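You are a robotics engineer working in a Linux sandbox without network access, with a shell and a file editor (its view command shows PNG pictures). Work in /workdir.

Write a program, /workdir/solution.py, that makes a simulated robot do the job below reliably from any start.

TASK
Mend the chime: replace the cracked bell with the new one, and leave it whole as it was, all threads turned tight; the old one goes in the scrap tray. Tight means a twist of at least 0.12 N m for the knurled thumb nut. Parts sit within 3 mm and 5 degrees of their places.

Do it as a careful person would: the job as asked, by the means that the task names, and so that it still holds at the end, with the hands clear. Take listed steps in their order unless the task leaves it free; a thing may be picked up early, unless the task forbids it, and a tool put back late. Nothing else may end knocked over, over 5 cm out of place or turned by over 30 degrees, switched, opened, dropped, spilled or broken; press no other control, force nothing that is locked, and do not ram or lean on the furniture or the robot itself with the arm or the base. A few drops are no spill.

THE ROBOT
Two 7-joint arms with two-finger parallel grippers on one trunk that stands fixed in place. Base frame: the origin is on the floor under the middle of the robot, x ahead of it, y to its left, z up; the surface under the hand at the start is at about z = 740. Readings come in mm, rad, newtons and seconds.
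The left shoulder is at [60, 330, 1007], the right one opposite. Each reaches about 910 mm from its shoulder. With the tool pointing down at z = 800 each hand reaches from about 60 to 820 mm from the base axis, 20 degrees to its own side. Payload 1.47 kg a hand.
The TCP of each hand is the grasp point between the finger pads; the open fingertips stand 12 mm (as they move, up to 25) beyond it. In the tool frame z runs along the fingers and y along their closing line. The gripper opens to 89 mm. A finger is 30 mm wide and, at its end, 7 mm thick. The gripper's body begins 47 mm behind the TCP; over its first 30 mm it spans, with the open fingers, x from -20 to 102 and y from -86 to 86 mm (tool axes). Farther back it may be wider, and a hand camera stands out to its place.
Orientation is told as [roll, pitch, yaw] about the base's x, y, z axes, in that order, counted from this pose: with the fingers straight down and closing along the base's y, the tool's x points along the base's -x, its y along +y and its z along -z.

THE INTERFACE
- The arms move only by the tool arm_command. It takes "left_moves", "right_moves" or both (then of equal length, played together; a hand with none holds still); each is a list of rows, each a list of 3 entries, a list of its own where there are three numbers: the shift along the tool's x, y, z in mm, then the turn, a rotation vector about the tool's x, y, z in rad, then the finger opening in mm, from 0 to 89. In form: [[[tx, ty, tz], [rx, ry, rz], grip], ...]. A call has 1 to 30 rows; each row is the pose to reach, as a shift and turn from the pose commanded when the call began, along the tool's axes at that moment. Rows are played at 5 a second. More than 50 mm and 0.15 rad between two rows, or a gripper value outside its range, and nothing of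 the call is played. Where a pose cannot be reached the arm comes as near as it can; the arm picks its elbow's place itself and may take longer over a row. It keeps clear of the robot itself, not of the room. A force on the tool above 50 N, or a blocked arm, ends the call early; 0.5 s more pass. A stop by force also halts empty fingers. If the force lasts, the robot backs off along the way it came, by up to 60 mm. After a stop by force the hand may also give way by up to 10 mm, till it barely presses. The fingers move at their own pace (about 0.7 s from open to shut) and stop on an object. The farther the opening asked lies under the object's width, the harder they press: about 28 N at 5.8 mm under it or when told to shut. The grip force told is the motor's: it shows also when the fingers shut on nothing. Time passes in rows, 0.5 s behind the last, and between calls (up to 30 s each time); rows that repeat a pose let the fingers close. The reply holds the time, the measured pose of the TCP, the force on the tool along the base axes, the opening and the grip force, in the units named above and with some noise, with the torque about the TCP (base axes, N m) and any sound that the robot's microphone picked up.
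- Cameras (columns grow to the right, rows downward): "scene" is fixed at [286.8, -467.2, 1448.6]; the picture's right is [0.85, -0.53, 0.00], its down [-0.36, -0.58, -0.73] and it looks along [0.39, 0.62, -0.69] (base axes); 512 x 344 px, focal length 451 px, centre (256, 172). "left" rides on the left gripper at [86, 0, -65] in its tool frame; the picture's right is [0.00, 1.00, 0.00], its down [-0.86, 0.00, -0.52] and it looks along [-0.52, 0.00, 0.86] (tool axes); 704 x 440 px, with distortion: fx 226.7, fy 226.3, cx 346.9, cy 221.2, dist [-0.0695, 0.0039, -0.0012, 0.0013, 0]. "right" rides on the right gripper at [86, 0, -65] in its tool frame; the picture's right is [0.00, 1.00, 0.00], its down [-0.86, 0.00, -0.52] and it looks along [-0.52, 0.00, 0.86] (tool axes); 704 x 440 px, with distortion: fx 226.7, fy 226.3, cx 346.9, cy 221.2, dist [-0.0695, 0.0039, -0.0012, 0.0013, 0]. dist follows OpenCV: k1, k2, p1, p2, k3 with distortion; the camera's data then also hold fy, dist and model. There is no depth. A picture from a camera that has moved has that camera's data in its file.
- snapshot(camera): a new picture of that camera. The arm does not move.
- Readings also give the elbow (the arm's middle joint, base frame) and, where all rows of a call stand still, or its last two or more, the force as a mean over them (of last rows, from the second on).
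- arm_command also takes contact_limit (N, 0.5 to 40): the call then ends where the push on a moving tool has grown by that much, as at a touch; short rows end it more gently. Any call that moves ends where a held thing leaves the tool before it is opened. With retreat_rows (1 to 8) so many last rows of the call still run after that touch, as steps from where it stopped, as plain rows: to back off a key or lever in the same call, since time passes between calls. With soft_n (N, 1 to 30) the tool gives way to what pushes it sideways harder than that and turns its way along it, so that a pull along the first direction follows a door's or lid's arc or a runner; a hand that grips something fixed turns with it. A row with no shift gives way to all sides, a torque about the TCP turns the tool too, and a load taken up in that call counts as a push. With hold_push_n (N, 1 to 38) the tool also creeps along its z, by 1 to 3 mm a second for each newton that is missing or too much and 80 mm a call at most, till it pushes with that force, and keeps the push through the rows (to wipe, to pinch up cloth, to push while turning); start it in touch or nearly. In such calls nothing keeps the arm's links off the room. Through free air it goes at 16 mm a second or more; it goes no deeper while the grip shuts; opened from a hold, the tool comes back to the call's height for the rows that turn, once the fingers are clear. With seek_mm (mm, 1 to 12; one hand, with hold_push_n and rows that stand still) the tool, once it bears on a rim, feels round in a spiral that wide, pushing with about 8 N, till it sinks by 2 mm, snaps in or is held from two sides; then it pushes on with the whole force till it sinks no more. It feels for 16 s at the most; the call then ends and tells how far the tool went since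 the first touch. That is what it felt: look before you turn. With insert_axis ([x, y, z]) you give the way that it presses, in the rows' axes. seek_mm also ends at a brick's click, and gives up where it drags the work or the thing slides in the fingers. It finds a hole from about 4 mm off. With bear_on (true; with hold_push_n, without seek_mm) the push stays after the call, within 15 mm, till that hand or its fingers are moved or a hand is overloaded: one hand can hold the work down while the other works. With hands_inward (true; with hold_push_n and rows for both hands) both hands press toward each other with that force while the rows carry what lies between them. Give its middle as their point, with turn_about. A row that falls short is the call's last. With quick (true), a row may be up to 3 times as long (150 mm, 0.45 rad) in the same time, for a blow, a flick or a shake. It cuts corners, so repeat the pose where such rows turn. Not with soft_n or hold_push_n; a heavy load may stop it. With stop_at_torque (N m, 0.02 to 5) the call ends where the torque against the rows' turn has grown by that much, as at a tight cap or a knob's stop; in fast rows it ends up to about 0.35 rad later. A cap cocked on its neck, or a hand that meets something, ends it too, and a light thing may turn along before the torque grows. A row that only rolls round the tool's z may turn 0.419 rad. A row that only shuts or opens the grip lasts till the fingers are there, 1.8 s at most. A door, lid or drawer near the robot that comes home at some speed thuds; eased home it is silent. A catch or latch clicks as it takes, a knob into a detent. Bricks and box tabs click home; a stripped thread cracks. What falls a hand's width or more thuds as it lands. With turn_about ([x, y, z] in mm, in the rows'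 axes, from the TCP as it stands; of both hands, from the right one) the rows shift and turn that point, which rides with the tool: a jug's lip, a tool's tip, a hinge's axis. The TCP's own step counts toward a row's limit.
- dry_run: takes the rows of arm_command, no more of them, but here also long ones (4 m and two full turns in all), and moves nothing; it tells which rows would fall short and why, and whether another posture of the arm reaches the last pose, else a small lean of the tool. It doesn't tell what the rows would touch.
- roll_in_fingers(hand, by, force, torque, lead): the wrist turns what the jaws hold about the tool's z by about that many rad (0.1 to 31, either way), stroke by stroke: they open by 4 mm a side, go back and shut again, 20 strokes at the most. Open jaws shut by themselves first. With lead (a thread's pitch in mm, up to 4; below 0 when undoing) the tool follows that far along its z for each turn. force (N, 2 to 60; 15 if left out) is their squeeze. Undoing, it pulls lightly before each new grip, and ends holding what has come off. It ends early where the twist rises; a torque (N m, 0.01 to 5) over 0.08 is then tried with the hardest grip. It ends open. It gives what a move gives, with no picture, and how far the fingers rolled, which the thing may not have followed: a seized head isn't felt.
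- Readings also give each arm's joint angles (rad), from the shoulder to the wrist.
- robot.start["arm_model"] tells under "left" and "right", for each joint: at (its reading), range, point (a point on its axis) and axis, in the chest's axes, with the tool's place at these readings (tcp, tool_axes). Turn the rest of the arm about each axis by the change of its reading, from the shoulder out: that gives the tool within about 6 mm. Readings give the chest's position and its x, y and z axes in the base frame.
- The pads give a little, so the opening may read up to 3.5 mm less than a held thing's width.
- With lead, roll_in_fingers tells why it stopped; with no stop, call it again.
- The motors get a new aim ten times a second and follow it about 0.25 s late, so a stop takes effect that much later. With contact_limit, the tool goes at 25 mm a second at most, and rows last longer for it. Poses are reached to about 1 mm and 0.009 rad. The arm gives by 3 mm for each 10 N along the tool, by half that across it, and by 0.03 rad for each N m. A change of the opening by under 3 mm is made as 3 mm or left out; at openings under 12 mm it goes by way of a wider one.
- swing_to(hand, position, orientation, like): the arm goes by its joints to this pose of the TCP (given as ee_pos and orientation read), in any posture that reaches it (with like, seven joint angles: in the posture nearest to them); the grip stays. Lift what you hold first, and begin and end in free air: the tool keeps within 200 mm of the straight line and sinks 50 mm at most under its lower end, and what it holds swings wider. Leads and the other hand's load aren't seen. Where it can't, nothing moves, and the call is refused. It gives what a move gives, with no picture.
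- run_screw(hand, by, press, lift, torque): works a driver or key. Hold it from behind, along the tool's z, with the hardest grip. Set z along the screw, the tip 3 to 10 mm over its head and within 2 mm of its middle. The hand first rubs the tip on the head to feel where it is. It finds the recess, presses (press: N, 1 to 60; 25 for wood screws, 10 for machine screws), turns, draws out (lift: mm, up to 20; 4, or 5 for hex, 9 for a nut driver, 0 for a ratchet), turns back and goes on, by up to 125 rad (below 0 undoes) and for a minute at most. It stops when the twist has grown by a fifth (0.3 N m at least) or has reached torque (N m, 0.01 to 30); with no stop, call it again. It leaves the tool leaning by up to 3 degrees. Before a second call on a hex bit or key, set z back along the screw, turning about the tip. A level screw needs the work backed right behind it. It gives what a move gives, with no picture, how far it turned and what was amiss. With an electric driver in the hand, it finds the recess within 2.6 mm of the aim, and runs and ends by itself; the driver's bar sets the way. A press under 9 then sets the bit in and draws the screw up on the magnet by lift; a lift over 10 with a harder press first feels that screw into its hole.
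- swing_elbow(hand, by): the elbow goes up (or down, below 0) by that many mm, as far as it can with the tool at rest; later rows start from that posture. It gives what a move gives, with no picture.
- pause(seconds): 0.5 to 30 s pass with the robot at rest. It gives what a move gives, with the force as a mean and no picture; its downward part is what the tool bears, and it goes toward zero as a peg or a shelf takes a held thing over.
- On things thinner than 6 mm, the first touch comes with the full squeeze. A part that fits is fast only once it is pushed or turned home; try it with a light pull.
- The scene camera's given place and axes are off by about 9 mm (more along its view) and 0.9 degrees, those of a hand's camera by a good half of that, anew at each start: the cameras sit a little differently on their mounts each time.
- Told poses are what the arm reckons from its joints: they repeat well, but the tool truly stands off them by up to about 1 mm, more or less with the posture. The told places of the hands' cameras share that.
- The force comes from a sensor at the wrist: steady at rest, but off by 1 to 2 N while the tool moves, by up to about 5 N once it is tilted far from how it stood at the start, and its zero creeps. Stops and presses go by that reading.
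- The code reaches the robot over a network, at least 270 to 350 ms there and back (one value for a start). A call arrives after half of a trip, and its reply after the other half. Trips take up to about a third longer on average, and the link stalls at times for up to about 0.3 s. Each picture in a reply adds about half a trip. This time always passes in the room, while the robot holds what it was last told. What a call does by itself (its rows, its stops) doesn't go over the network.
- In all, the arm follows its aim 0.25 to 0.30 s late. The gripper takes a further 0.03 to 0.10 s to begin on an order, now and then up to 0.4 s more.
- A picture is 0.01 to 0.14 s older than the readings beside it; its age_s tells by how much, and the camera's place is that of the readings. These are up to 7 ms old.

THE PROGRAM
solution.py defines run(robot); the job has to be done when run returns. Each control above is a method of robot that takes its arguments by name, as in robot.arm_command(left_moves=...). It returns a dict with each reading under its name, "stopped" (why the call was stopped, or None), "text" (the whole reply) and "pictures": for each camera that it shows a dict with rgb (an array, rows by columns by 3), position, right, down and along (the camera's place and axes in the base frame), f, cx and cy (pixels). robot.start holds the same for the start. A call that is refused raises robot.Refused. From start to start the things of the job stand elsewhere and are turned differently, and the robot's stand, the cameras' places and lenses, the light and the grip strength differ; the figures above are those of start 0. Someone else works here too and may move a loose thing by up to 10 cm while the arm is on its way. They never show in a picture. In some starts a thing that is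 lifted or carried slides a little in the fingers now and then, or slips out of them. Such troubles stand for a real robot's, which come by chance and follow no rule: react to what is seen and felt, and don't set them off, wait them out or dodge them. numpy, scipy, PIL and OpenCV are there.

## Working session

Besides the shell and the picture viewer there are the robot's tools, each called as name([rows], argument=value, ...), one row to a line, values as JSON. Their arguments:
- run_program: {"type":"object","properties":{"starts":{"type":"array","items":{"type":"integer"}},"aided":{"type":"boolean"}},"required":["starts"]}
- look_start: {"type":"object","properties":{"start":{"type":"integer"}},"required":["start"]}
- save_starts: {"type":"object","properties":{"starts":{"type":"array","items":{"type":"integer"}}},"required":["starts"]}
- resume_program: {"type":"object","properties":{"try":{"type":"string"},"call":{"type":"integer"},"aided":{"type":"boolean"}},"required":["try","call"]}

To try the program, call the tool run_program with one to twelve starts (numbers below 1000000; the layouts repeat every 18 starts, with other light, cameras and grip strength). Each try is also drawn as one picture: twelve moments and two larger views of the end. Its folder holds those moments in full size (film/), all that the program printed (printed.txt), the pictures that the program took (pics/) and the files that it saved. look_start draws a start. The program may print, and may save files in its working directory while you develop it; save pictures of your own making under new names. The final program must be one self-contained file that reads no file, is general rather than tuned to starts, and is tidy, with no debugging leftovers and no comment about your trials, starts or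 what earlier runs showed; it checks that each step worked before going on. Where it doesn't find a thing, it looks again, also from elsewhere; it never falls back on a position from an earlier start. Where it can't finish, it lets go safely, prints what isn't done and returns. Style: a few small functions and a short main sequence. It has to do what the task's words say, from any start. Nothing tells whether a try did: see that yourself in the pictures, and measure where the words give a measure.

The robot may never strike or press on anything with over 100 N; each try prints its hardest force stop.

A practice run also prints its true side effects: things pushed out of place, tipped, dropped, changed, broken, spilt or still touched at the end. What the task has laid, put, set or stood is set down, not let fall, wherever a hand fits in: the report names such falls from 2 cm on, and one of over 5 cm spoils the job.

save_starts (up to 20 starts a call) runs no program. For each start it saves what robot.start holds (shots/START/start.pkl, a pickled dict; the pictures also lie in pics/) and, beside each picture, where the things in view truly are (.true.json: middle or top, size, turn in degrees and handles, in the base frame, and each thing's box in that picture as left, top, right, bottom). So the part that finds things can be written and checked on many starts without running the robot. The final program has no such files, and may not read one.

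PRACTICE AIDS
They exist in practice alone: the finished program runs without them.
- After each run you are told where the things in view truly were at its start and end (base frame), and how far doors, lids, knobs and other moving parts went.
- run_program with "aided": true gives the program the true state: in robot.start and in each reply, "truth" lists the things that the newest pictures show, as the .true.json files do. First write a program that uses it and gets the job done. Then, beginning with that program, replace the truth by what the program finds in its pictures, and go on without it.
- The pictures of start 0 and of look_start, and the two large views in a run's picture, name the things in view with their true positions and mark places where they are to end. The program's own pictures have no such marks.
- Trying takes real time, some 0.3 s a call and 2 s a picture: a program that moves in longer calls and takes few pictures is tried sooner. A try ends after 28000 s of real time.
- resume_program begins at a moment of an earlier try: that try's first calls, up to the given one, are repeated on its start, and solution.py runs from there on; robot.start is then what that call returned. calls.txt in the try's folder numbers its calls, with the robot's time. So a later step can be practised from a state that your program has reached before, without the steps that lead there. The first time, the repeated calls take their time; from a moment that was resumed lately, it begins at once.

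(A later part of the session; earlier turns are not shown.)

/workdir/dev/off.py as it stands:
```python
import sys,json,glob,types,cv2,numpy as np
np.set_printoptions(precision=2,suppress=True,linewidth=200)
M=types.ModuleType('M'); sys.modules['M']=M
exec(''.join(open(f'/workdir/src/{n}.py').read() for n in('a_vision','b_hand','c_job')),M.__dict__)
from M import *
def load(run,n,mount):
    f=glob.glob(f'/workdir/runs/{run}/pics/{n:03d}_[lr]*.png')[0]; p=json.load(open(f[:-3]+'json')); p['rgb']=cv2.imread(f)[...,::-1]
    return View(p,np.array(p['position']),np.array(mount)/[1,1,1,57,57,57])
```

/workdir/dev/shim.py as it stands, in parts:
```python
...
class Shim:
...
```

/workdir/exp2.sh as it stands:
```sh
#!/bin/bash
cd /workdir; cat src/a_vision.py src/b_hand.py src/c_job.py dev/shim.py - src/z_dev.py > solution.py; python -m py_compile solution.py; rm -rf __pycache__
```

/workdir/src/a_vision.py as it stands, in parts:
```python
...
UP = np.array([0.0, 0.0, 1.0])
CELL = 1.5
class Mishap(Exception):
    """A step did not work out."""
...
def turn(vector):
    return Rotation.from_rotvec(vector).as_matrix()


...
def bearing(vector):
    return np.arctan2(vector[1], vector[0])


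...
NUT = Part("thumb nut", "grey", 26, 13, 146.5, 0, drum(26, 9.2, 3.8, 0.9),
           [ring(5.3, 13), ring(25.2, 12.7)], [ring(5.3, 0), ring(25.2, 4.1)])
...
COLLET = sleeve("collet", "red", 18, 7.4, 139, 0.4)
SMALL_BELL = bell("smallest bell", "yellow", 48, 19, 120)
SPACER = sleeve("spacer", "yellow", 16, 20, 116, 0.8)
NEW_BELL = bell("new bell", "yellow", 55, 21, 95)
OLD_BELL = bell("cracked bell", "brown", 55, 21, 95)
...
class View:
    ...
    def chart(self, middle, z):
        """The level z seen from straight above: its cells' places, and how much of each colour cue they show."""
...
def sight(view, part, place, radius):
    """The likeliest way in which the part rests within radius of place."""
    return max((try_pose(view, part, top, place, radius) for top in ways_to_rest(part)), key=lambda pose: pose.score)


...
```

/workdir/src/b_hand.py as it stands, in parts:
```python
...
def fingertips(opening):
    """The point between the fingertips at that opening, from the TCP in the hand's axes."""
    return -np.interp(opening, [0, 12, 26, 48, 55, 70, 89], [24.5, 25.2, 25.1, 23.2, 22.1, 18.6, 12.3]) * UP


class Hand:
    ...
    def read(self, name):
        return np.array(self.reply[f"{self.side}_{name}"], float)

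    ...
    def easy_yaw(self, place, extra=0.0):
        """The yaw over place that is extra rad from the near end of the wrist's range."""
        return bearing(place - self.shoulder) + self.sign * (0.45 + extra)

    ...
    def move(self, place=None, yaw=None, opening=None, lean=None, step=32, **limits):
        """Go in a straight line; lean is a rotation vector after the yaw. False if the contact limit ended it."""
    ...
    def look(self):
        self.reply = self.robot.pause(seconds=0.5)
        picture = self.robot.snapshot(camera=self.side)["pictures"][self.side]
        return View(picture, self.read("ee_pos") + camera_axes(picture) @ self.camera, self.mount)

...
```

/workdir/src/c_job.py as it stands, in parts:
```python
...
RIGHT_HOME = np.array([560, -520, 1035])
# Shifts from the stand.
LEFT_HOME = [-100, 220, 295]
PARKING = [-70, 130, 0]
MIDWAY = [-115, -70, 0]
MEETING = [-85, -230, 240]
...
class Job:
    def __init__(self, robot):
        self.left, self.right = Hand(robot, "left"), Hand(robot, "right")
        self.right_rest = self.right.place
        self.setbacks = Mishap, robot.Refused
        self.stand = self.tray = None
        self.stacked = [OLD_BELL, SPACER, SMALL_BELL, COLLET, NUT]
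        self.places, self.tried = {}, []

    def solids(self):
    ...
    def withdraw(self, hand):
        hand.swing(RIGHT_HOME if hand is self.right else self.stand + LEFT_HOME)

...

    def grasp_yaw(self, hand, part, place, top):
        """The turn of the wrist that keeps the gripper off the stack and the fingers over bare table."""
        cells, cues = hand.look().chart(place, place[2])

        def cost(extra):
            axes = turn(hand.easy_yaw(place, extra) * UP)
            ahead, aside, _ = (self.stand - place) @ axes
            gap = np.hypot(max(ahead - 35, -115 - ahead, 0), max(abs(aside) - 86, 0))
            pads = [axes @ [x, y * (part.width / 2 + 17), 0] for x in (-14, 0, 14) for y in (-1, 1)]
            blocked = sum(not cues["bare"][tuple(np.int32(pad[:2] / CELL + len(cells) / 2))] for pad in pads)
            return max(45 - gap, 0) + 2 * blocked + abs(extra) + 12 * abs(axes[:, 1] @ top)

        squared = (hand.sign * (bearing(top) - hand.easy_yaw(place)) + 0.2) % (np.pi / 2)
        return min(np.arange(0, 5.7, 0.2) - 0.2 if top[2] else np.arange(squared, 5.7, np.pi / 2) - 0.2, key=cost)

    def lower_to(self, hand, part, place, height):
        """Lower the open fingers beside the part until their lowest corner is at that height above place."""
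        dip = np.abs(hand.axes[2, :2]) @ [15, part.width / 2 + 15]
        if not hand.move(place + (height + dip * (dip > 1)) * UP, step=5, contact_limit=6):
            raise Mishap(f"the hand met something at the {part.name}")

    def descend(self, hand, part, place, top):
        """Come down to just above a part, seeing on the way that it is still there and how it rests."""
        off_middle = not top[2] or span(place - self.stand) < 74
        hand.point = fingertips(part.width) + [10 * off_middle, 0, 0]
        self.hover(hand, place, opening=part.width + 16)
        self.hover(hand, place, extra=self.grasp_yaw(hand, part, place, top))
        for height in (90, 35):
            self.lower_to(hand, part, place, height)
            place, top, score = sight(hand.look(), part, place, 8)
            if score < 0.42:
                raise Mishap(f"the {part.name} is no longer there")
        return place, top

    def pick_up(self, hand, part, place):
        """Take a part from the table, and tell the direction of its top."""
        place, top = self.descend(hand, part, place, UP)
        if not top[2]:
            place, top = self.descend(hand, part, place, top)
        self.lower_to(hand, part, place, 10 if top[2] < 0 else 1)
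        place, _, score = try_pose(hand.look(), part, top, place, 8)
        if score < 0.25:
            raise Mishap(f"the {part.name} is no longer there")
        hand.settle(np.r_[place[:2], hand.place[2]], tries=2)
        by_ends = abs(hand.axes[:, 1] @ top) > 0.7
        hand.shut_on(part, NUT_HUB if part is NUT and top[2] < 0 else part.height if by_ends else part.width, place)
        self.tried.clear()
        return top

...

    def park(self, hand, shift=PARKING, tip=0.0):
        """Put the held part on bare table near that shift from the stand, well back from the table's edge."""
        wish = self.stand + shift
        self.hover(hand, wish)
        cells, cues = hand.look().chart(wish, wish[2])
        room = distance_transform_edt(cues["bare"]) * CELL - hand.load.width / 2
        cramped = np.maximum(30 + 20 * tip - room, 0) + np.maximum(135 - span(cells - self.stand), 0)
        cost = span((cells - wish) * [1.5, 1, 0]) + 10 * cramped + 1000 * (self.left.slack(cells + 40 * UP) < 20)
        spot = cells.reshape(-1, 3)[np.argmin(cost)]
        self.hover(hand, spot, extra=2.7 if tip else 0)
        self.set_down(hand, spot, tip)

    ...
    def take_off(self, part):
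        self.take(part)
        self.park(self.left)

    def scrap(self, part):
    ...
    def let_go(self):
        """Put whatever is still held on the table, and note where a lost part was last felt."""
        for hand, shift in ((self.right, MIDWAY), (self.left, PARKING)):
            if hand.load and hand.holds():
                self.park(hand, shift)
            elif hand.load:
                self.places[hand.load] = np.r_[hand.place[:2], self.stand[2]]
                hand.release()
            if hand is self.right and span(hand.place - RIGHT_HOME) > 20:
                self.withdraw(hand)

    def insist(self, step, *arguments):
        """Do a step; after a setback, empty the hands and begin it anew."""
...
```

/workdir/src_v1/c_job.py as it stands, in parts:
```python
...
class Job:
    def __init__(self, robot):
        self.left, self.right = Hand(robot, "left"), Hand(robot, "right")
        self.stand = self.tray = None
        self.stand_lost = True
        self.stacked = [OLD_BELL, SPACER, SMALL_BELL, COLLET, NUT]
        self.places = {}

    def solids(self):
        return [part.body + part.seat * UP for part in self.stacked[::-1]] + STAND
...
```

View /workdir/dev/z.png

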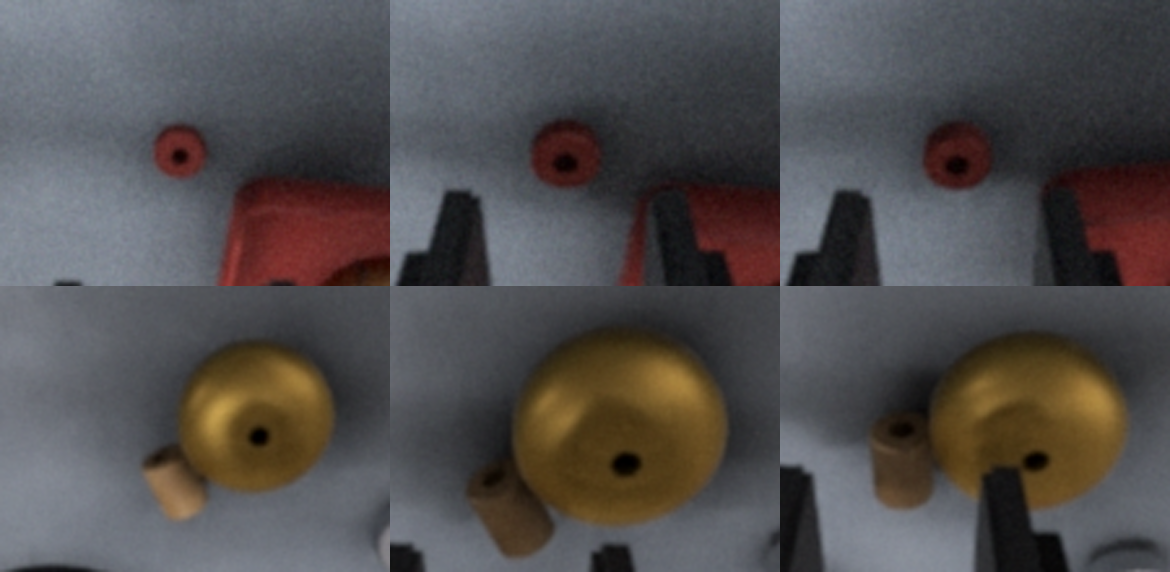

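```bash
cd /workdir && python - <<'E'
p='src/c_job.py'; s=open(p).read()
def rep(a,b):
    global s
    assert s.count(a)==1,(a,s.count(a)); s=s.replace(a,b)
rep('''# Shifts from the stand.
LEFT_HOME = [-100, 220, 295]
PARKING = [-70, 130, 0]
''','''# Shifts from the stand. The parking spots lie so that no part is carried over another.
PARKING = {NUT: [-65, 230, 0], COLLET: [-100, 172, 0], SMALL_BELL: [-122, 78, 0], SPACER: [-48, 130, 0]}
LEFT_HOME = [-100, 220, 295]
''')
rep('''        self.places, self.tried = {}, []
''','''        self.places = {}
        self.tried, self.bumps = [], []  # since the last good grip: places tried, and yaws at which a finger bumped
''')
old=s[s.index("    def grasp_yaw("):s.index("    def descend(")]
rep(old,'''    def grasp_yaw(self, hand, part, place, top):
        """The turn of the wrist that keeps the gripper off the stack and the fingers over bare table."""
        cells, cues = hand.look().chart(place, place[2])
        footprint = np.array([[x - hand.point[0], side * (part.width / 2 + y), 0]
                              for x in range(-16, 17, 8) for y in (10, 17) for side in (-1, 1)])

        def cost(extra):
            yaw = hand.easy_yaw(place, extra)
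            axes = turn(yaw * UP)
            ahead, aside, _ = (self.stand - place) @ axes
            gap = np.hypot(max(ahead - 35, -115 - ahead, 0), max(abs(aside) - 86, 0))
            blocked = np.sum(~cues["bare"][tuple(np.int32(axes[:2] @ footprint.T / CELL + len(cells) / 2))])
            bumped = np.sum(np.cos(np.array(self.bumps) - yaw) ** 8)
            return max(45 - gap, 0) + 1.5 * blocked + 15 * bumped + 8 * abs(axes[:, 1] @ top) + abs(extra)

        squared = (hand.sign * (bearing(top) - hand.easy_yaw(place)) + 0.2) % (np.pi / 2)
        return min(np.arange(0, 5.7, 0.2) - 0.2 if top[2] else np.arange(squared, 5.7, np.pi / 2) - 0.2, key=cost)

    def lower_to(self, hand, part, place, height):
        """Lower the open fingers beside the part until their lowest corner is at that height above place."""
        dip = np.abs(hand.axes[2, :2]) @ [15, part.width / 2 + 15]
        if not hand.move(place + (height + dip * (dip > 1)) * UP, step=5, contact_limit=6):
            self.bumps.append(hand.yaw)
            raise Mishap(f"the hand met something at the {part.name}")

''')
assert s.count("        self.tried.clear()\n")==2
s=s.replace("        self.tried.clear()\n","        self.tried, self.bumps = [], []\n")
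rep('''    def park(self, hand, shift=PARKING, tip=0.0):''','''    def park(self, hand, shift, tip=0.0):''')
rep('''        self.park(self.left)
''','''        self.park(self.left, PARKING[part])
''')
rep('''        for hand, shift in ((self.right, MIDWAY), (self.left, PARKING)):''','''        for hand, shift in ((self.right, MIDWAY), (self.left, PARKING.get(self.left.load, MIDWAY))):''')
open(p,'w').write(s)
E
cat > dev/t31.py <<'E'
from off import *
import pickle
st=pickle.load(open('/workdir/shots/0/start.pkl','rb'))
R=types.SimpleNamespace(start=st,Refused=KeyError)
def test(run,n,mount,stand,part,xy,bumps=()):
    j=Job(R); j.stand=np.array(stand); v=load(run,n,mount); h=j.left; h.look=lambda:v
    place,top,sc=sight(v,part,np.r_[xy,stand[2]],8); h.point=fingertips(part.width)+[10*(not top[2]),0,0]
    out=[]
    for k in range(4):
        e=j.grasp_yaw(h,part,place,top); y=h.easy_yaw(place,e); out.append((round(e,2),round(y,2),round(abs(turn(y*UP)[:,1]@top),1))); j.bumps.append(y)
    print(run,n,place,top,round(sc,2),[tuple(map(float,o)) for o in out])
    return v
test('043_start1016',331,[2.99,-2.15,-7.11,-.34,.23,.18],[670.58,-9.68,739.96],COLLET,[669,124])
test('043_start1023',199,[2.19,-6.97,1.48,-.38,.26,-.41],[620.05,39.81,739.76],SPACER,[528,87])
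E
cd dev && OMP_NUM_THREADS=1 python t31.py; cd ..; grep -c . runs/043_start1016/calls.txt; grep snapshot runs/043_start1016/calls.txt | sed -n 62,65p; grep snapshot runs/043_start1023/calls.txt | sed -n 19,22p; grep snapshot runs/043_start1026/calls.txt | sed -n 19,22p
```

```text
043_start1016 331 [669.27 124.59 739.96] [0. 0. 1.] 1.18 [(3.6, 3.72, 0.0), (4.4, 4.52, 0.0), (-0.2, -0.08, 0.0), (5.2, 5.32, 0.0)]
043_start1023 199 [526.25  88.39 739.76] [0.92 0.4  0.  ] 0.67 [(0.44, 0.41, 0.0), (5.15, 5.12, 1.0), (0.44, 0.41, 0.0), (5.15, 5.12, 1.0)]
648
286 669.2 s snapshot
293 682.6 s snapshot
296 687.5 s snapshot
299 691.6 s snapshot
103 343.9 s snapshot
108 351.6 s snapshot
114 361.2 s snapshot
117 365.4 s snapshot
107 357.1 s snapshot
112 365.5 s snapshot
118 376.2 s snapshot
121 380.6 s snapshot
```

```bash
cd /workdir && cat > dev/e_res.py <<'E'
def run(robot):
    t = robot.start['time']; robot = Shim(robot); job = Job(robot); h = job.left
    if t > 600:
        job.stand = np.array([670.58, -9.68, 739.96]); h.mount = np.array([2.99, -2.15, -7.11, -.34 / 57, .23 / 57, .18 / 57])
        job.stacked = [NEW_BELL, SPACER, SMALL_BELL]; P = {NUT: (600, 120), COLLET: (600, 180)}
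        todo = [(job.put_on, p) for p in (COLLET,)]
    else:
        job.stand = np.array([620.05, 39.81, 739.76]); h.mount = np.array([2.19, -6.97, 1.48, -.38 / 57, .26 / 57, -.41 / 57])
        job.stacked = [OLD_BELL]; P = {NUT: (550, 169), COLLET: (550, 230), SMALL_BELL: (507, 112), NEW_BELL: (462, -96), SPACER: (550, 170)}
        todo = [(job.take_off, SPACER)]
    job.places = {k: np.array([*v, job.stand[2]]) for k, v in P.items()}; job.tray = job.stand + [60, 220, 4]
    try:
        for step, part in todo: job.insist(step, part)
    except Mishap as e: print('failed', e)
    job.withdraw(h)
E
./exp2.sh < dev/e_res.py
```

```text
(no output)
```

resume_program(try="043_start1016", call=293, aided=true)

```text
start 1016: the program ran to its end; ended at 760 s after 43 calls; force stops 0; side effects: none; picture: runs/045_start1016/film.png
truly, at the start (base frame, mm): largest bell middle [670.0, -10.0, 773.0], turned -90.0 degrees; second largest bell middle [670.0, -10.0, 797.0], turned -90.0 degrees; middle bell middle [670.0, -10.0, 821.0], turned -90.0 degrees; new bell middle [638.0, -199.0, 751.0], turned 130.0 degrees; smallest bell middle [670.0, -10.0, 869.0], turned -90.0 degrees; red fibre collet middle [670.0, -10.0, 883.0], turned -90.0 degrees; knurled thumb nut middle [670.0, -10.0, 893.0], turned -90.0 degrees; cracked bell middle [670.0, -10.0, 845.0], turned -90.0 degrees; scrap top [730.0, 210.0, 744.0], turned -90.0 degrees
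truly, at the end (base frame, mm): largest bell middle [670.0, -10.0, 773.0], turned -90.0 degrees; second largest bell middle [670.0, -10.0, 797.0], turned -90.0 degrees; middle bell middle [670.0, -10.0, 821.0], turned -90.0 degrees; new bell middle [670.0, -10.0, 845.0], turned 157.0 degrees; smallest bell middle [670.0, -10.0, 869.0], turned -89.0 degrees; red fibre collet middle [670.0, -10.0, 883.0], turned 53.0 degrees; knurled thumb nut middle [600.0, 120.0, 746.0], turned 100.0 degrees; cracked bell middle [732.0, 211.0, 755.0], turned -71.0 degrees; scrap top [730.0, 210.0, 744.0], turned -90.0 degrees; warning wheel middle [543.0, -468.0, 777.0], turned -90.0 degrees; great wheel middle [605.0, -503.0, 777.0], turned -90.0 degrees; pin wheel middle [605.0, -433.0, 777.0], turned -90.0 degrees; fly arbor middle [543.0, -398.0, 777.0], turned -90.0 degrees; strike train block middle [575.0, -455.0, 748.0], turned -90.0 degrees; front plate with pillars middle [670.0, -660.0, 782.0], turned -90.0 degrees; scrap tray middle [730.0, 210.0, 752.0], turned -90.0 degrees
```

resume_program(try="043_start1023", call=114, aided=true)

```text
start 1023: the program ran to its end; ended at 1163 s after 401 calls; force stops 0; side effects: none; picture: runs/046_start1023/film.png
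truly, at the start (base frame, mm): largest bell middle [620.0, 40.0, 773.0], turned -90.0 degrees; second largest bell middle [620.0, 40.0, 797.0], turned -90.0 degrees; middle bell middle [620.0, 40.0, 821.0], turned -90.0 degrees; new bell middle [462.0, -96.0, 751.0], turned -26.0 degrees; smallest bell middle [620.0, 40.0, 869.0], turned -90.0 degrees; red fibre collet middle [620.0, 40.0, 883.0], turned -90.0 degrees; knurled thumb nut middle [620.0, 40.0, 893.0], turned -90.0 degrees; cracked bell middle [620.0, 40.0, 845.0], turned -90.0 degrees; scrap top [680.0, 260.0, 744.0], turned -90.0 degrees; fly arbor middle [493.0, -348.0, 777.0], turned -90.0 degrees; bell stand middle [620.0, 40.0, 820.0], turned -90.0 degrees; scrap tray middle [680.0, 260.0, 752.0], turned -90.0 degrees
truly, at the end (base frame, mm): largest bell middle [620.0, 40.0, 773.0], turned -90.0 degrees; second largest bell middle [620.0, 40.0, 797.0], turned -90.0 degrees; new bell middle [462.0, -97.0, 751.0], turned -26.0 degrees; boxwood spacer middle [527.0, 88.0, 747.0], turned -67.0 degrees; smallest bell middle [507.0, 113.0, 749.0], turned -88.0 degrees; red fibre collet middle [550.0, 230.0, 744.0], turned -74.0 degrees; knurled thumb nut middle [550.0, 169.0, 746.0], turned 100.0 degrees; scrap top [680.0, 260.0, 744.0], turned -90.0 degrees; great wheel middle [555.0, -453.0, 777.0], turned -90.0 degrees; warning wheel middle [493.0, -418.0, 777.0], turned -90.0 degrees; pin wheel middle [555.0, -383.0, 777.0], turned -90.0 degrees; front plate with pillars middle [620.0, -610.0, 782.0], turned -90.0 degrees; fly arbor middle [493.0, -348.0, 777.0], turned -90.0 degrees; strike train block middle [525.0, -405.0, 748.0], turned -90.0 degrees; scrap tray middle [680.0, 260.0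, 752.0], turned -90.0 degrees; back plate middle [700.0, -395.0, 764.0], turned -90.0 degrees
[21|393] mishap: the spacer is not to be seen
[32|416] mishap: the fingers missed the spacer
[75|494] mishap: the hand met something at the spacer
[107|555] mishap: the hand met something at the spacer
[126|588] mishap: the spacer is not to be seen
[136|610] mishap: the fingers missed the spacer
[164|667] mishap: the spacer is no longer there
[197|738] mishap: the spacer is no longer there
[218|779] mishap: the spacer is not to be seen
[228|801] mishap: the fingers missed the spacer
[256|856] mishap: the spacer is no longer there
[284|915] mishap: the spacer is no longer there
[333|1024] mishap: the hand met something at the spacer
[367|1096] mishap: the hand met something at the spacer
[399|1159] mishap: the hand met something at the spacer
failed the hand met something at the spacer
```

```bash
cd /workdir; ls; cat mk.sh exp2.sh; wc -l src/*; cat src/a_vision.py
```

```text
dev
exp.sh
exp2.sh
mk.sh
pics
runs
shots
solution.py
src
src_v1
start0
v
#!/bin/bash
# usage: mk.sh [dev]
cd /workdir; cat src/a_vision.py src/b_hand.py src/c_job.py > solution.py
[ "$1" = dev ] && cat src/z_dev.py >> solution.py
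python -m py_compile solution.py && wc -l solution.py; rm -rf __pycache__
#!/bin/bash
cd /workdir; cat src/a_vision.py src/b_hand.py src/c_job.py dev/shim.py - src/z_dev.py > solution.py; python -m py_compile solution.py; rm -rf __pycache__
  288 src/a_vision.py
  162 src/b_hand.py
  417 src/c_job.py
   44 src/z_dev.py
  911 total
"""Mend the chime: swap the cracked bell for the new one, rebuild the stack and tighten the thumb nut.

Lengths are in mm, in the base frame. A part's place is the middle of its underside.
"""
from collections import namedtuple
from contextlib import suppress
from dataclasses import dataclass

import cv2
import numpy as np
from scipy.ndimage import distance_transform_edt, label, maximum_filter, minimum_filter
from scipy.spatial.transform import Rotation

UP = np.array([0.0, 0.0, 1.0])
CELL = 1.5


class Mishap(Exception):
    """A step did not work out."""


# ---------------------------------------------------------------- shapes

def turn(vector):
    return Rotation.from_rotvec(vector).as_matrix()


def level(angle):
    return np.array([np.cos(angle), np.sin(angle), 0.0])


def bearing(vector):
    return np.arctan2(vector[1], vector[0])


def span(vector):
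    return np.hypot(vector[..., 0], vector[..., 1])


def lathe(profile, z):
    """Points on a solid of revolution, from (radius, height) pairs."""
    return np.array([r * level(a) + (z + h) * UP for r, h in profile for a in np.arange(48) * np.pi / 24])


def ring(width, z):
    return lathe([(width / 2, 0)], z)


def dome(width, height, z=0.0):
    angles = np.radians([0, 8, 18, 30, 42, 54, 64, 73, 81, 89])
    return lathe(zip(width / 2 * np.cos(angles) ** 0.87, height * np.sin(angles) ** 0.475), z)


def drum(width, height, z=0.0, bevel=0.0):
    r = width / 2
    return lathe([(r - bevel, 0), (r, bevel), (r, height - bevel), (r - bevel, height)], z)


@dataclass(frozen=True, eq=False)
class Part:
    name: str
    cue: str        # its colour
    width: float
    height: float
    seat: float     # the height of its underside on the stand
    hollow: float   # how far its hole lies above its underside
    body: np.ndarray
    top: list       # the outlines that show best from above, nearest first
    bottom: list    # the same from below, where that differs


def bell(name, cue, width, height, seat):
    body = dome(width, height)
    return Part(name, cue, width, height, seat, height - 3, body,
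                [ring(6.1, height - 0.3), body], [ring(width, 0), body])


def sleeve(name, cue, width, height, seat, bevel):
    body = drum(width, height, 0, bevel)
    return Part(name, cue, width, height, seat, 0, body, [ring(6.1, height), body], [])


NUT = Part("thumb nut", "grey", 26, 13, 146.5, 0, drum(26, 9.2, 3.8, 0.9),
           [ring(5.3, 13), ring(25.2, 12.7)], [ring(5.3, 0), ring(25.2, 4.1)])
NUT_HUB = 14
COLLET = sleeve("collet", "red", 18, 7.4, 139, 0.4)
SMALL_BELL = bell("smallest bell", "yellow", 48, 19, 120)
SPACER = sleeve("spacer", "yellow", 16, 20, 116, 0.8)
NEW_BELL = bell("new bell", "yellow", 55, 21, 95)
OLD_BELL = bell("cracked bell", "brown", 55, 21, 95)
STAND = [drum(16, 20, 93, 0.8), dome(62, 23, 70), dome(69, 25.5, 44.5), dome(76, 28, 19), drum(110, 8)]
ROD_TOP = 160

# How a loose part rests: the point of the table under its middle, the direction of its top, and how well that shows.
Pose = namedtuple("Pose", "place top score")


def ways_to_rest(part):
    upside_down = [-UP] if part.bottom else []
    on_its_side = [] if part.hollow else [level(a) for a in np.arange(8) * np.pi / 8]
    return [UP] + upside_down + on_its_side


def resting(part, top):
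    """The part's solids, nearest first, as it rests on the origin with its top in that direction."""
    axes = turn(np.arccos(top[2]) * level(bearing(top) + np.pi / 2))
    solids = part.top if top[2] > 0 else part.bottom if top[2] < 0 else [part.body]
    middle = (part.height if top[2] else part.width) / 2 * UP
    return [(solid - part.height / 2 * UP) @ axes.T + middle for solid in solids]


# ---------------------------------------------------------------- seeing

class View:
    """A hand camera's picture; mount is the correction of the camera's place and axes."""

    def __init__(self, picture, place, mount):
        self.rgb = cv2.GaussianBlur(np.float32(picture["rgb"]), (0, 0), 0.6)
        self.focus, self.centre = [picture["f"], picture["fy"]], [picture["cx"], picture["cy"]]
        self.dist, self.told, self.mount = picture["dist"], (place, camera_axes(picture)), mount

    def pixels(self, points):
        place, axes = self.told
        c = (points - place - axes @ self.mount[:3]) @ (axes @ turn(self.mount[3:]))
        x, y = (np.clip(c[..., k] / np.maximum(c[..., 2], 1), -2.5, 2.5) for k in (0, 1))
        k1, k2, p1, p2, k3 = self.dist
        rr = x * x + y * y
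        gain = 1 + rr * (k1 + rr * (k2 + rr * k3))
        u = x * gain + 2 * p1 * x * y + p2 * (rr + 2 * x * x)
        v = y * gain + 2 * p2 * x * y + p1 * (rr + 2 * y * y)
        return np.stack([u, v], -1) * self.focus + self.centre

    def colours(self, pixels):
        return cv2.remap(self.rgb, np.float32(pixels), None, cv2.INTER_LINEAR, borderValue=0)

    def hides(self, points, place):
        """Whether the body around those points covers the place in the picture."""
        return cv2.pointPolygonTest(cv2.convexHull(np.float32(self.pixels(points))), self.pixels(place), True) > -6

    def outline(self, solids):
        """Points, pixels and normals along what shows of the solids' outlines (nearest first)."""
        found, nearer = [], []
        for points in solids:
            uv = self.pixels(points)
            hull = cv2.convexHull(np.float32(uv), returnPoints=False)[:, 0]
            hull = np.r_[hull, hull[0]]
            way = np.r_[0, np.cumsum(span(np.diff(uv[hull], axis=0)))]
            at = np.linspace(0, way[-1], max(20, int(way[-1] / 2.5)), endpoint=False)
            rim = np.stack([np.interp(at, way, points[hull, k]) for k in range(3)], -1)
            uv = self.pixels(rim)
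            normals = (np.roll(uv, -1, 0) - np.roll(uv, 1, 0))[:, ::-1] * [1, -1]
            normals /= span(normals)[:, None] + 1e-9
            shows = np.array([all(cv2.pointPolygonTest(n, tuple(p), True) < -2 for n in nearer) for p in uv])
            nearer.append(np.float32(uv))
            found.append((rim[shows], uv[shows], normals[shows]))
        return [np.concatenate(column) for column in zip(*found)]

    def edges(self, uv, normals, reach):
        """The best edge within reach along each normal, and its strength."""
        steps = np.arange(-reach - 1, reach + 1.01, 0.25)
        line = self.colours(uv[:, None] + normals[:, None] * steps[:, None])
        slope = np.linalg.norm(line[:, 4:] - line[:, :-4], axis=-1)
        steps = steps[2:-2]
        peaks = slope * np.pad((slope[:, 1:-1] >= slope[:, :-2]) & (slope[:, 1:-1] > slope[:, 2:]), [(0, 0), (1, 1)])
        best = np.argmax(np.sqrt(peaks) * np.exp(-(steps / reach) ** 2), axis=1)
        weight = np.exp(-((steps - steps[best, None]) / 0.85) ** 2) * slope ** 2 + 1e-9
        return uv + normals * (weight @ steps / weight.sum(1))[:, None], peaks[np.arange(len(uv)), best]

    def chart(self, middle, z):
        """The level z seen from straight above: its cells' places, and how much of each colour cue they show."""
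        steps = np.arange(-360, 361, CELL)
        cells = np.stack(np.broadcast_arrays(middle[0] + steps[:, None], middle[1] + steps, z), -1)
        rgb = self.colours(self.pixels(cells))
        seen, light = rgb.any(-1), np.log(rgb + 12)
        tint = light[..., :2] - light[..., 1:]
        red, yellow = np.moveaxis((tint - np.median(tint[seen], axis=0)) * seen[..., None], -1, 0)
        sharp = np.hypot(*np.gradient(cv2.GaussianBlur(light, (0, 0), 0.7), axis=(0, 1))).max(-1)
        patches, _ = label(minimum_filter(seen & (sharp < 0.04) & (np.hypot(red, yellow) < 0.2), 3))
        cues = dict(yellow=np.clip(yellow / 0.35, 0, 1), red=np.clip((red - yellow) / 0.4, 0, 1),
                    bare=patches == 1 + np.argmax(np.bincount(patches.ravel(), minlength=2)[1:]))
        dark = light[..., 1] < np.median(light[seen, 1]) - 0.35
        cues["brown"] = cues["yellow"] * (red > yellow / 2)
        cues["grey"] = ~(cues["bare"] | dark) * (1 - np.maximum(cues["yellow"], cues["red"]))
        return cells, cues


def camera_axes(picture):
    return np.array([picture[k] for k in ("right", "down", "along")], float).T


Fit = namedtuple("Fit", "place tilt spin mount match contrast")


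def fit(views, solids, place, spread, tilt=0.0, spin=0.0, mount=0.0, reaches=(6, 4, 3, 2, 2), keep=None, seen_at=None):
    """Shift and turn the solids, and correct the camera's mount, each within its spread, to lay outlines on edges.

    seen_at tells for each view where to look for the edges first. match is the share of the outline points
    that end on an edge; contrast counts faint edges for less.
    """
    guess, x = np.r_[place, np.zeros(9)], np.r_[place, 0, 0, 0, views[0].mount]
    spread = np.r_[spread, tilt, tilt, spin, [mount] * 3, [mount / 400] * 3]
    free = np.flatnonzero(spread)

    def misses(x):
        for view in views:
            view.mount = x[6:]
        return np.concatenate([np.sum((view.pixels(rim @ turn(x[3:6]).T + x[:3]) - edge) * normals, axis=1)
                               for view, (rim, edge, normals, _) in zip(views, pairs)])

    for reach in reaches:
        axes, pairs = turn(x[3:6]), []
        for view, at in zip(views, seen_at or [x[:3]] * len(views)):
            view.mount = x[6:]
            rim, uv, normals = view.outline([solid @ axes.T + at for solid in solids])
            edge, strength = view.edges(uv, normals, reach)
            use = slice(None) if keep is None else keep(rim)
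            pairs.append([column[use] for column in ((rim - at) @ axes, edge, normals, strength)])
        strength, seen_at = np.concatenate([pair[3] for pair in pairs]), None
        miss, step = misses(x), np.zeros(len(free))
        slopes = np.array([misses(x + np.eye(12)[k] * spread / 1000) - miss for k in free]).T * 1000
        for _ in range(8):
            weight = np.minimum(strength / 12, 1) / (1 + ((miss + slopes @ step) * 4 / reach) ** 2)
            step = -np.linalg.solve(slopes.T * weight @ slopes + np.eye(len(free)),
                                    slopes.T * weight @ miss + (x - guess)[free] / spread[free])
        x[free] += step * spread[free]
    good = (np.abs(misses(x)) < 0.8) & (strength > 3)
    contrast = np.mean(good * np.minimum(strength / 20, 1))
    return Fit(x[:3], np.degrees(span(x[3:5])), x[5], x[6:], good.mean(), contrast)


def blobs(view, middle, levels, cue, width):
    """Places where a round patch of that cue and width stands out from the bare table, with scores up to 2."""
    steps = np.arange(-int(width / CELL) - 12, int(width / CELL) + 13) * CELL
    radius = np.hypot(steps[:, None], steps)
    disc, rim = radius < width / 2 + 1, np.abs(radius - width * 0.6 - 13) < 4
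    score = np.inf
    for z in levels:
        cells, cues = view.chart(middle, z)
        inside = cv2.filter2D(cues[cue], -1, disc / disc.sum(), borderType=cv2.BORDER_CONSTANT)
        around = cv2.filter2D(cues["bare"] - cues[cue], -1, rim / rim.sum(), borderType=cv2.BORDER_CONSTANT)
        score = np.minimum(score, np.where(inside > 0.45, inside + around, 0))
    score = cv2.GaussianBlur(score, (0, 0), 1.5)
    peaks = (score == maximum_filter(score, int(width / CELL))) & (score > 0.7)
    return sorted(zip(cells[peaks], score[peaks]), key=lambda blob: -blob[1])[:8]


def scan(view, solids, place, radius):
    """The place within radius, on the same level, where the solids' outlines cross the most edges."""
    rim, _, normals = view.outline([solid + place for solid in solids])
    steps = np.linspace(-radius, radius, 41)
    shifts = np.array([[x, y, 0] for x in steps for y in steps])
    uv = view.pixels(rim + shifts[:, None])
    contrast = np.linalg.norm(view.colours(uv + normals) - view.colours(uv - normals), axis=-1)
    return place + shifts[np.argmax(np.minimum(contrast, 30).mean(1))]


def find_near(view, solids, place):
    """The fit of large solids that stand somewhere near place."""
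    return fit([view], solids, scan(view, solids, place, 40), [10, 10, 0])


def try_pose(view, part, top, place, radius):
    """The best pose within radius of place with the top about in that direction; lying flat, it must show its hole."""
    solids = resting(part, top)
    found = fit([view], solids, scan(view, solids, place, radius), [3, 3, 0], spin=0 if top[2] else 0.2,
                reaches=(3, 2, 2))
    if not top[2]:
        return Pose(found.place, turn(found.spin * UP) @ top, found.contrast)
    hole = found.place + (part.height - part.hollow * (top[2] < 0)) * UP
    inner, outer = np.median(view.colours(view.pixels(hole + np.array([ring(2, 0), ring(12, 0)]))).max(-1), axis=1)
    bonus = 0.2 if top[2] > 0 else 0.08
    return Pose(found.place, top, (found.contrast + bonus) * (inner < 0.65 * outer))


def sight(view, part, place, radius):
    """The likeliest way in which the part rests within radius of place."""
    return max((try_pose(view, part, top, place, radius) for top in ways_to_rest(part)), key=lambda pose: pose.score)


def tray_in(view, middle):
    """The middle of the red tray's floor, if the view shows most of the tray."""
    cells, cues = view.chart(middle, middle[2] + 14)
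    patches, _ = cv2.findContours(np.uint8(cues["red"] > 0.7), cv2.RETR_EXTERNAL, cv2.CHAIN_APPROX_SIMPLE)
    if not patches:
        return None
    (column, row), sides, _ = cv2.minAreaRect(max(patches, key=cv2.contourArea))
    whole = 100 < min(sides) * CELL and 120 < max(sides) * CELL < 170
    return cells[round(row), round(column)] - 10 * UP if whole else None
```

```bash
cd /workdir; cat src/b_hand.py
```

```text
# ---------------------------------------------------------------- moving

NO_LEAN = np.zeros(3)


def fingertips(opening):
    """The point between the fingertips at that opening, from the TCP in the hand's axes."""
    return -np.interp(opening, [0, 12, 26, 48, 55, 70, 89], [24.5, 25.2, 25.1, 23.2, 22.1, 18.6, 12.3]) * UP


class Hand:
    """One arm. Its axes are the base's when it points down at yaw 0; moves lead its working point."""

    def __init__(self, robot, side):
        self.robot, self.side, self.sign = robot, side, 1 if side == "left" else -1
        self.shoulder = np.add(robot.start["arm_model"][side]["point"][1], robot.start["chest position"])
        self.point, self.opening, self.lean = fingertips(20), 89, NO_LEAN
        self.load = self.grip = self.held_at = None
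        self.follow(robot.start)
        picture = robot.start["pictures"][side]
        self.camera, self.mount = (picture["position"] - self.tcp) @ camera_axes(picture), np.zeros(6)

    def read(self, name):
        return np.array(self.reply[f"{self.side}_{name}"], float)

    def measured(self):
        return self.read("ee_pos"), Rotation.from_euler("xyz", self.read("orientation")).as_matrix()

    @property
    def place(self):
        return self.tcp + self.axes @ self.point

    def follow(self, reply):
        """Go on from where the reply says the hand is; the last joint tells the yaw's whole turns."""
        self.reply = reply
        self.tcp, self.axes = self.measured()
        about = bearing(self.tcp - self.shoulder) + self.sign * (self.read("joint angles")[6] + np.pi)
        unstretched = self.stretch(self.tcp + self.point[2] * self.axes[:, 2], self.lean).T @ self.axes
        _, _, z, w = Rotation.from_matrix(unstretched).as_quat()
        self.yaw = about + (2 * np.arctan2(z, w) - about + np.pi) % (2 * np.pi) - np.pi
        self.leaning = Rotation.from_matrix(unstretched @ turn(-self.yaw * UP)).as_rotvec()

    def easy_yaw(self, place, extra=0.0):
        """The yaw over place that is extra rad from the near end of the wrist's range."""
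        return bearing(place - self.shoulder) + self.sign * (0.45 + extra)

    def slack(self, place, back=UP):
        """How much farther than place the arm could reach with its wrist in the direction back from there."""
        wrist = place + 272 * back - self.shoulder
        return 648.8 - np.hypot(span(wrist) - 75.9, wrist[..., 2])

    def stretch(self, place, lean):
        """The outward tilt of the fingers that the reach demands, with their tips at place."""
        angle = np.clip((5 - self.slack(place, turn(lean) @ UP)) / 255, 0, 0.45)
        return turn(angle * level(bearing(place - self.shoulder) - np.pi / 2))

    def move(self, place=None, yaw=None, opening=None, lean=None, step=32, **limits):
        """Go in a straight line; lean is a rotation vector after the yaw. False if the contact limit ended it."""
        self.opening = self.opening if opening is None else opening
        self.lean = self.lean if lean is None else lean
        first = np.r_[self.place, self.leaning, self.yaw]
        last = np.r_[self.place if place is None else place, self.lean, self.yaw if yaw is None else yaw]
        way, twist = np.linalg.norm(last[:3] - first[:3]), np.linalg.norm(last[3:] - first[3:])
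        path = np.linspace(first, last, int(way / step + twist / 0.13) + 2)
        path, size, to_tool = np.r_[path[1:], [last]], 20 if twist > 2.8 else 30, [-1, 1, -1]
        for k in range(0, len(path), size):
            rows = []
            for pose in path[k:k + size]:
                place, lean, yaw = pose[:3], pose[3:6], pose[6]
                axes = turn(lean) @ turn(yaw * UP)
                axes = self.stretch(place - axes[:, :2] @ self.point[:2], lean) @ axes
                tcp = place - axes @ self.point
                rows.append([((tcp - self.tcp) @ self.axes * to_tool).tolist(),
                             (Rotation.from_matrix(self.axes.T @ axes).as_rotvec() * to_tool).tolist(), self.opening])
            self.reply = self.robot.arm_command(**{f"{self.side}_moves": rows}, **limits)
            stopped = self.reply["stopped"]
            if stopped or np.linalg.norm(self.read("ee_pos") - tcp) > 8:
                self.follow(self.reply)
                if stopped and "as much as was asked" in stopped:
                    return False
                self.lean = self.leaning
                raise Mishap(stopped or f"the {self.side} hand did not get to its place")
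            self.tcp, self.axes, self.leaning, self.yaw = tcp, axes, lean, yaw
            if self.load and not self.holds():
                raise Mishap(f"the {self.load.name} has slipped out of the fingers")
        return True

    def to_height(self, z, **how):
        return self.move(np.r_[self.place[:2], z], **how)

    def settle(self, place, tries=5):
        """Go to place and take out what the readings show to be left of the sideways error."""
        self.move(place)
        for _ in range(tries):
            tcp, axes = self.measured()
            error = place - tcp - axes @ self.point
            if span(error) < 0.3:
                break
            self.move(self.place + 0.8 * error)

    def swing(self, place):
        """Rise, then go to place by the joints, ending with the elbow straight up."""
        if self.place[2] < 960:
            self.to_height(970, step=25)
        yaw, self.lean = self.easy_yaw(place), NO_LEAN
        joints = [-self.sign * bearing(place - self.shoulder), 0.3, 0, 1.4, 0, 1.45, -2.7]
        self.follow(self.robot.swing_to(hand=self.side, position=(place - turn(yaw * UP) @ self.point).tolist(),
                                        orientation=[0, 0, yaw], like=joints))

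    def feel_for_hole(self):
        rows = [[[0, 0, 0], [0, 0, 0], self.opening]] * 2
        self.follow(self.robot.arm_command(**{f"{self.side}_moves": rows}, hold_push_n=4, seek_mm=2))

    def look(self):
        self.reply = self.robot.pause(seconds=0.5)
        picture = self.robot.snapshot(camera=self.side)["pictures"][self.side]
        return View(picture, self.read("ee_pos") + camera_axes(picture) @ self.camera, self.mount)

    def holds(self):
        return -4 < self.read("width") - self.grip < 2.5 and self.read("gripper_force") > 5

    def shut_on(self, part, grip, place):
        """Grip the part, which is grip wide between the fingers; its place becomes the working point."""
        self.grip = grip
        self.move(opening=0)
        if not self.holds():
            self.move(opening=part.width + 16)
            raise Mishap(f"the fingers missed the {part.name}")
        tcp, axes = self.measured()
        self.load, self.point = part, (place - tcp) @ axes * [1, 0, 1]

    def release(self):
        self.load = None
        self.move(opening=self.grip + 12)
        self.point = self.point * UP

    def roll(self, **how):
        self.follow(self.robot.roll_in_fingers(hand=self.side, force=15, **how))
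        return self.reply["text"]

    def load_pose(self, view):
        """Where the held part lies in the hand's axes, by a free fit and by one at its known height in the hand."""
        part, (tcp, axes) = self.load, self.measured()
        solids, place = [part.top[0], part.body], tcp + axes @ self.point

        def between_fingers(rim):
            return np.abs((rim - tcp) @ axes[:, 1]) < 0.4 * part.width

        return [found._replace(place=(found.place - tcp) @ axes) for found in (
            fit([view], solids, place, [3, 3, 3], tilt=0.1, keep=between_fingers),
            fit([view], solids, place, [3, 3, 0], keep=between_fingers))]

    def note_hold(self):
        self.held_at = self.load_pose(self.look())[1].place
        self.point[0] = (self.point[0] + self.held_at[0]) / 2

    def check_hold(self, view):
        free, known = self.load_pose(view)
        if not self.holds() or known.match < 0.5 or span(known.place - self.held_at) > 0.7 or free.tilt > 12:
            raise Mishap(f"the {self.load.name} has slid in the fingers")
```

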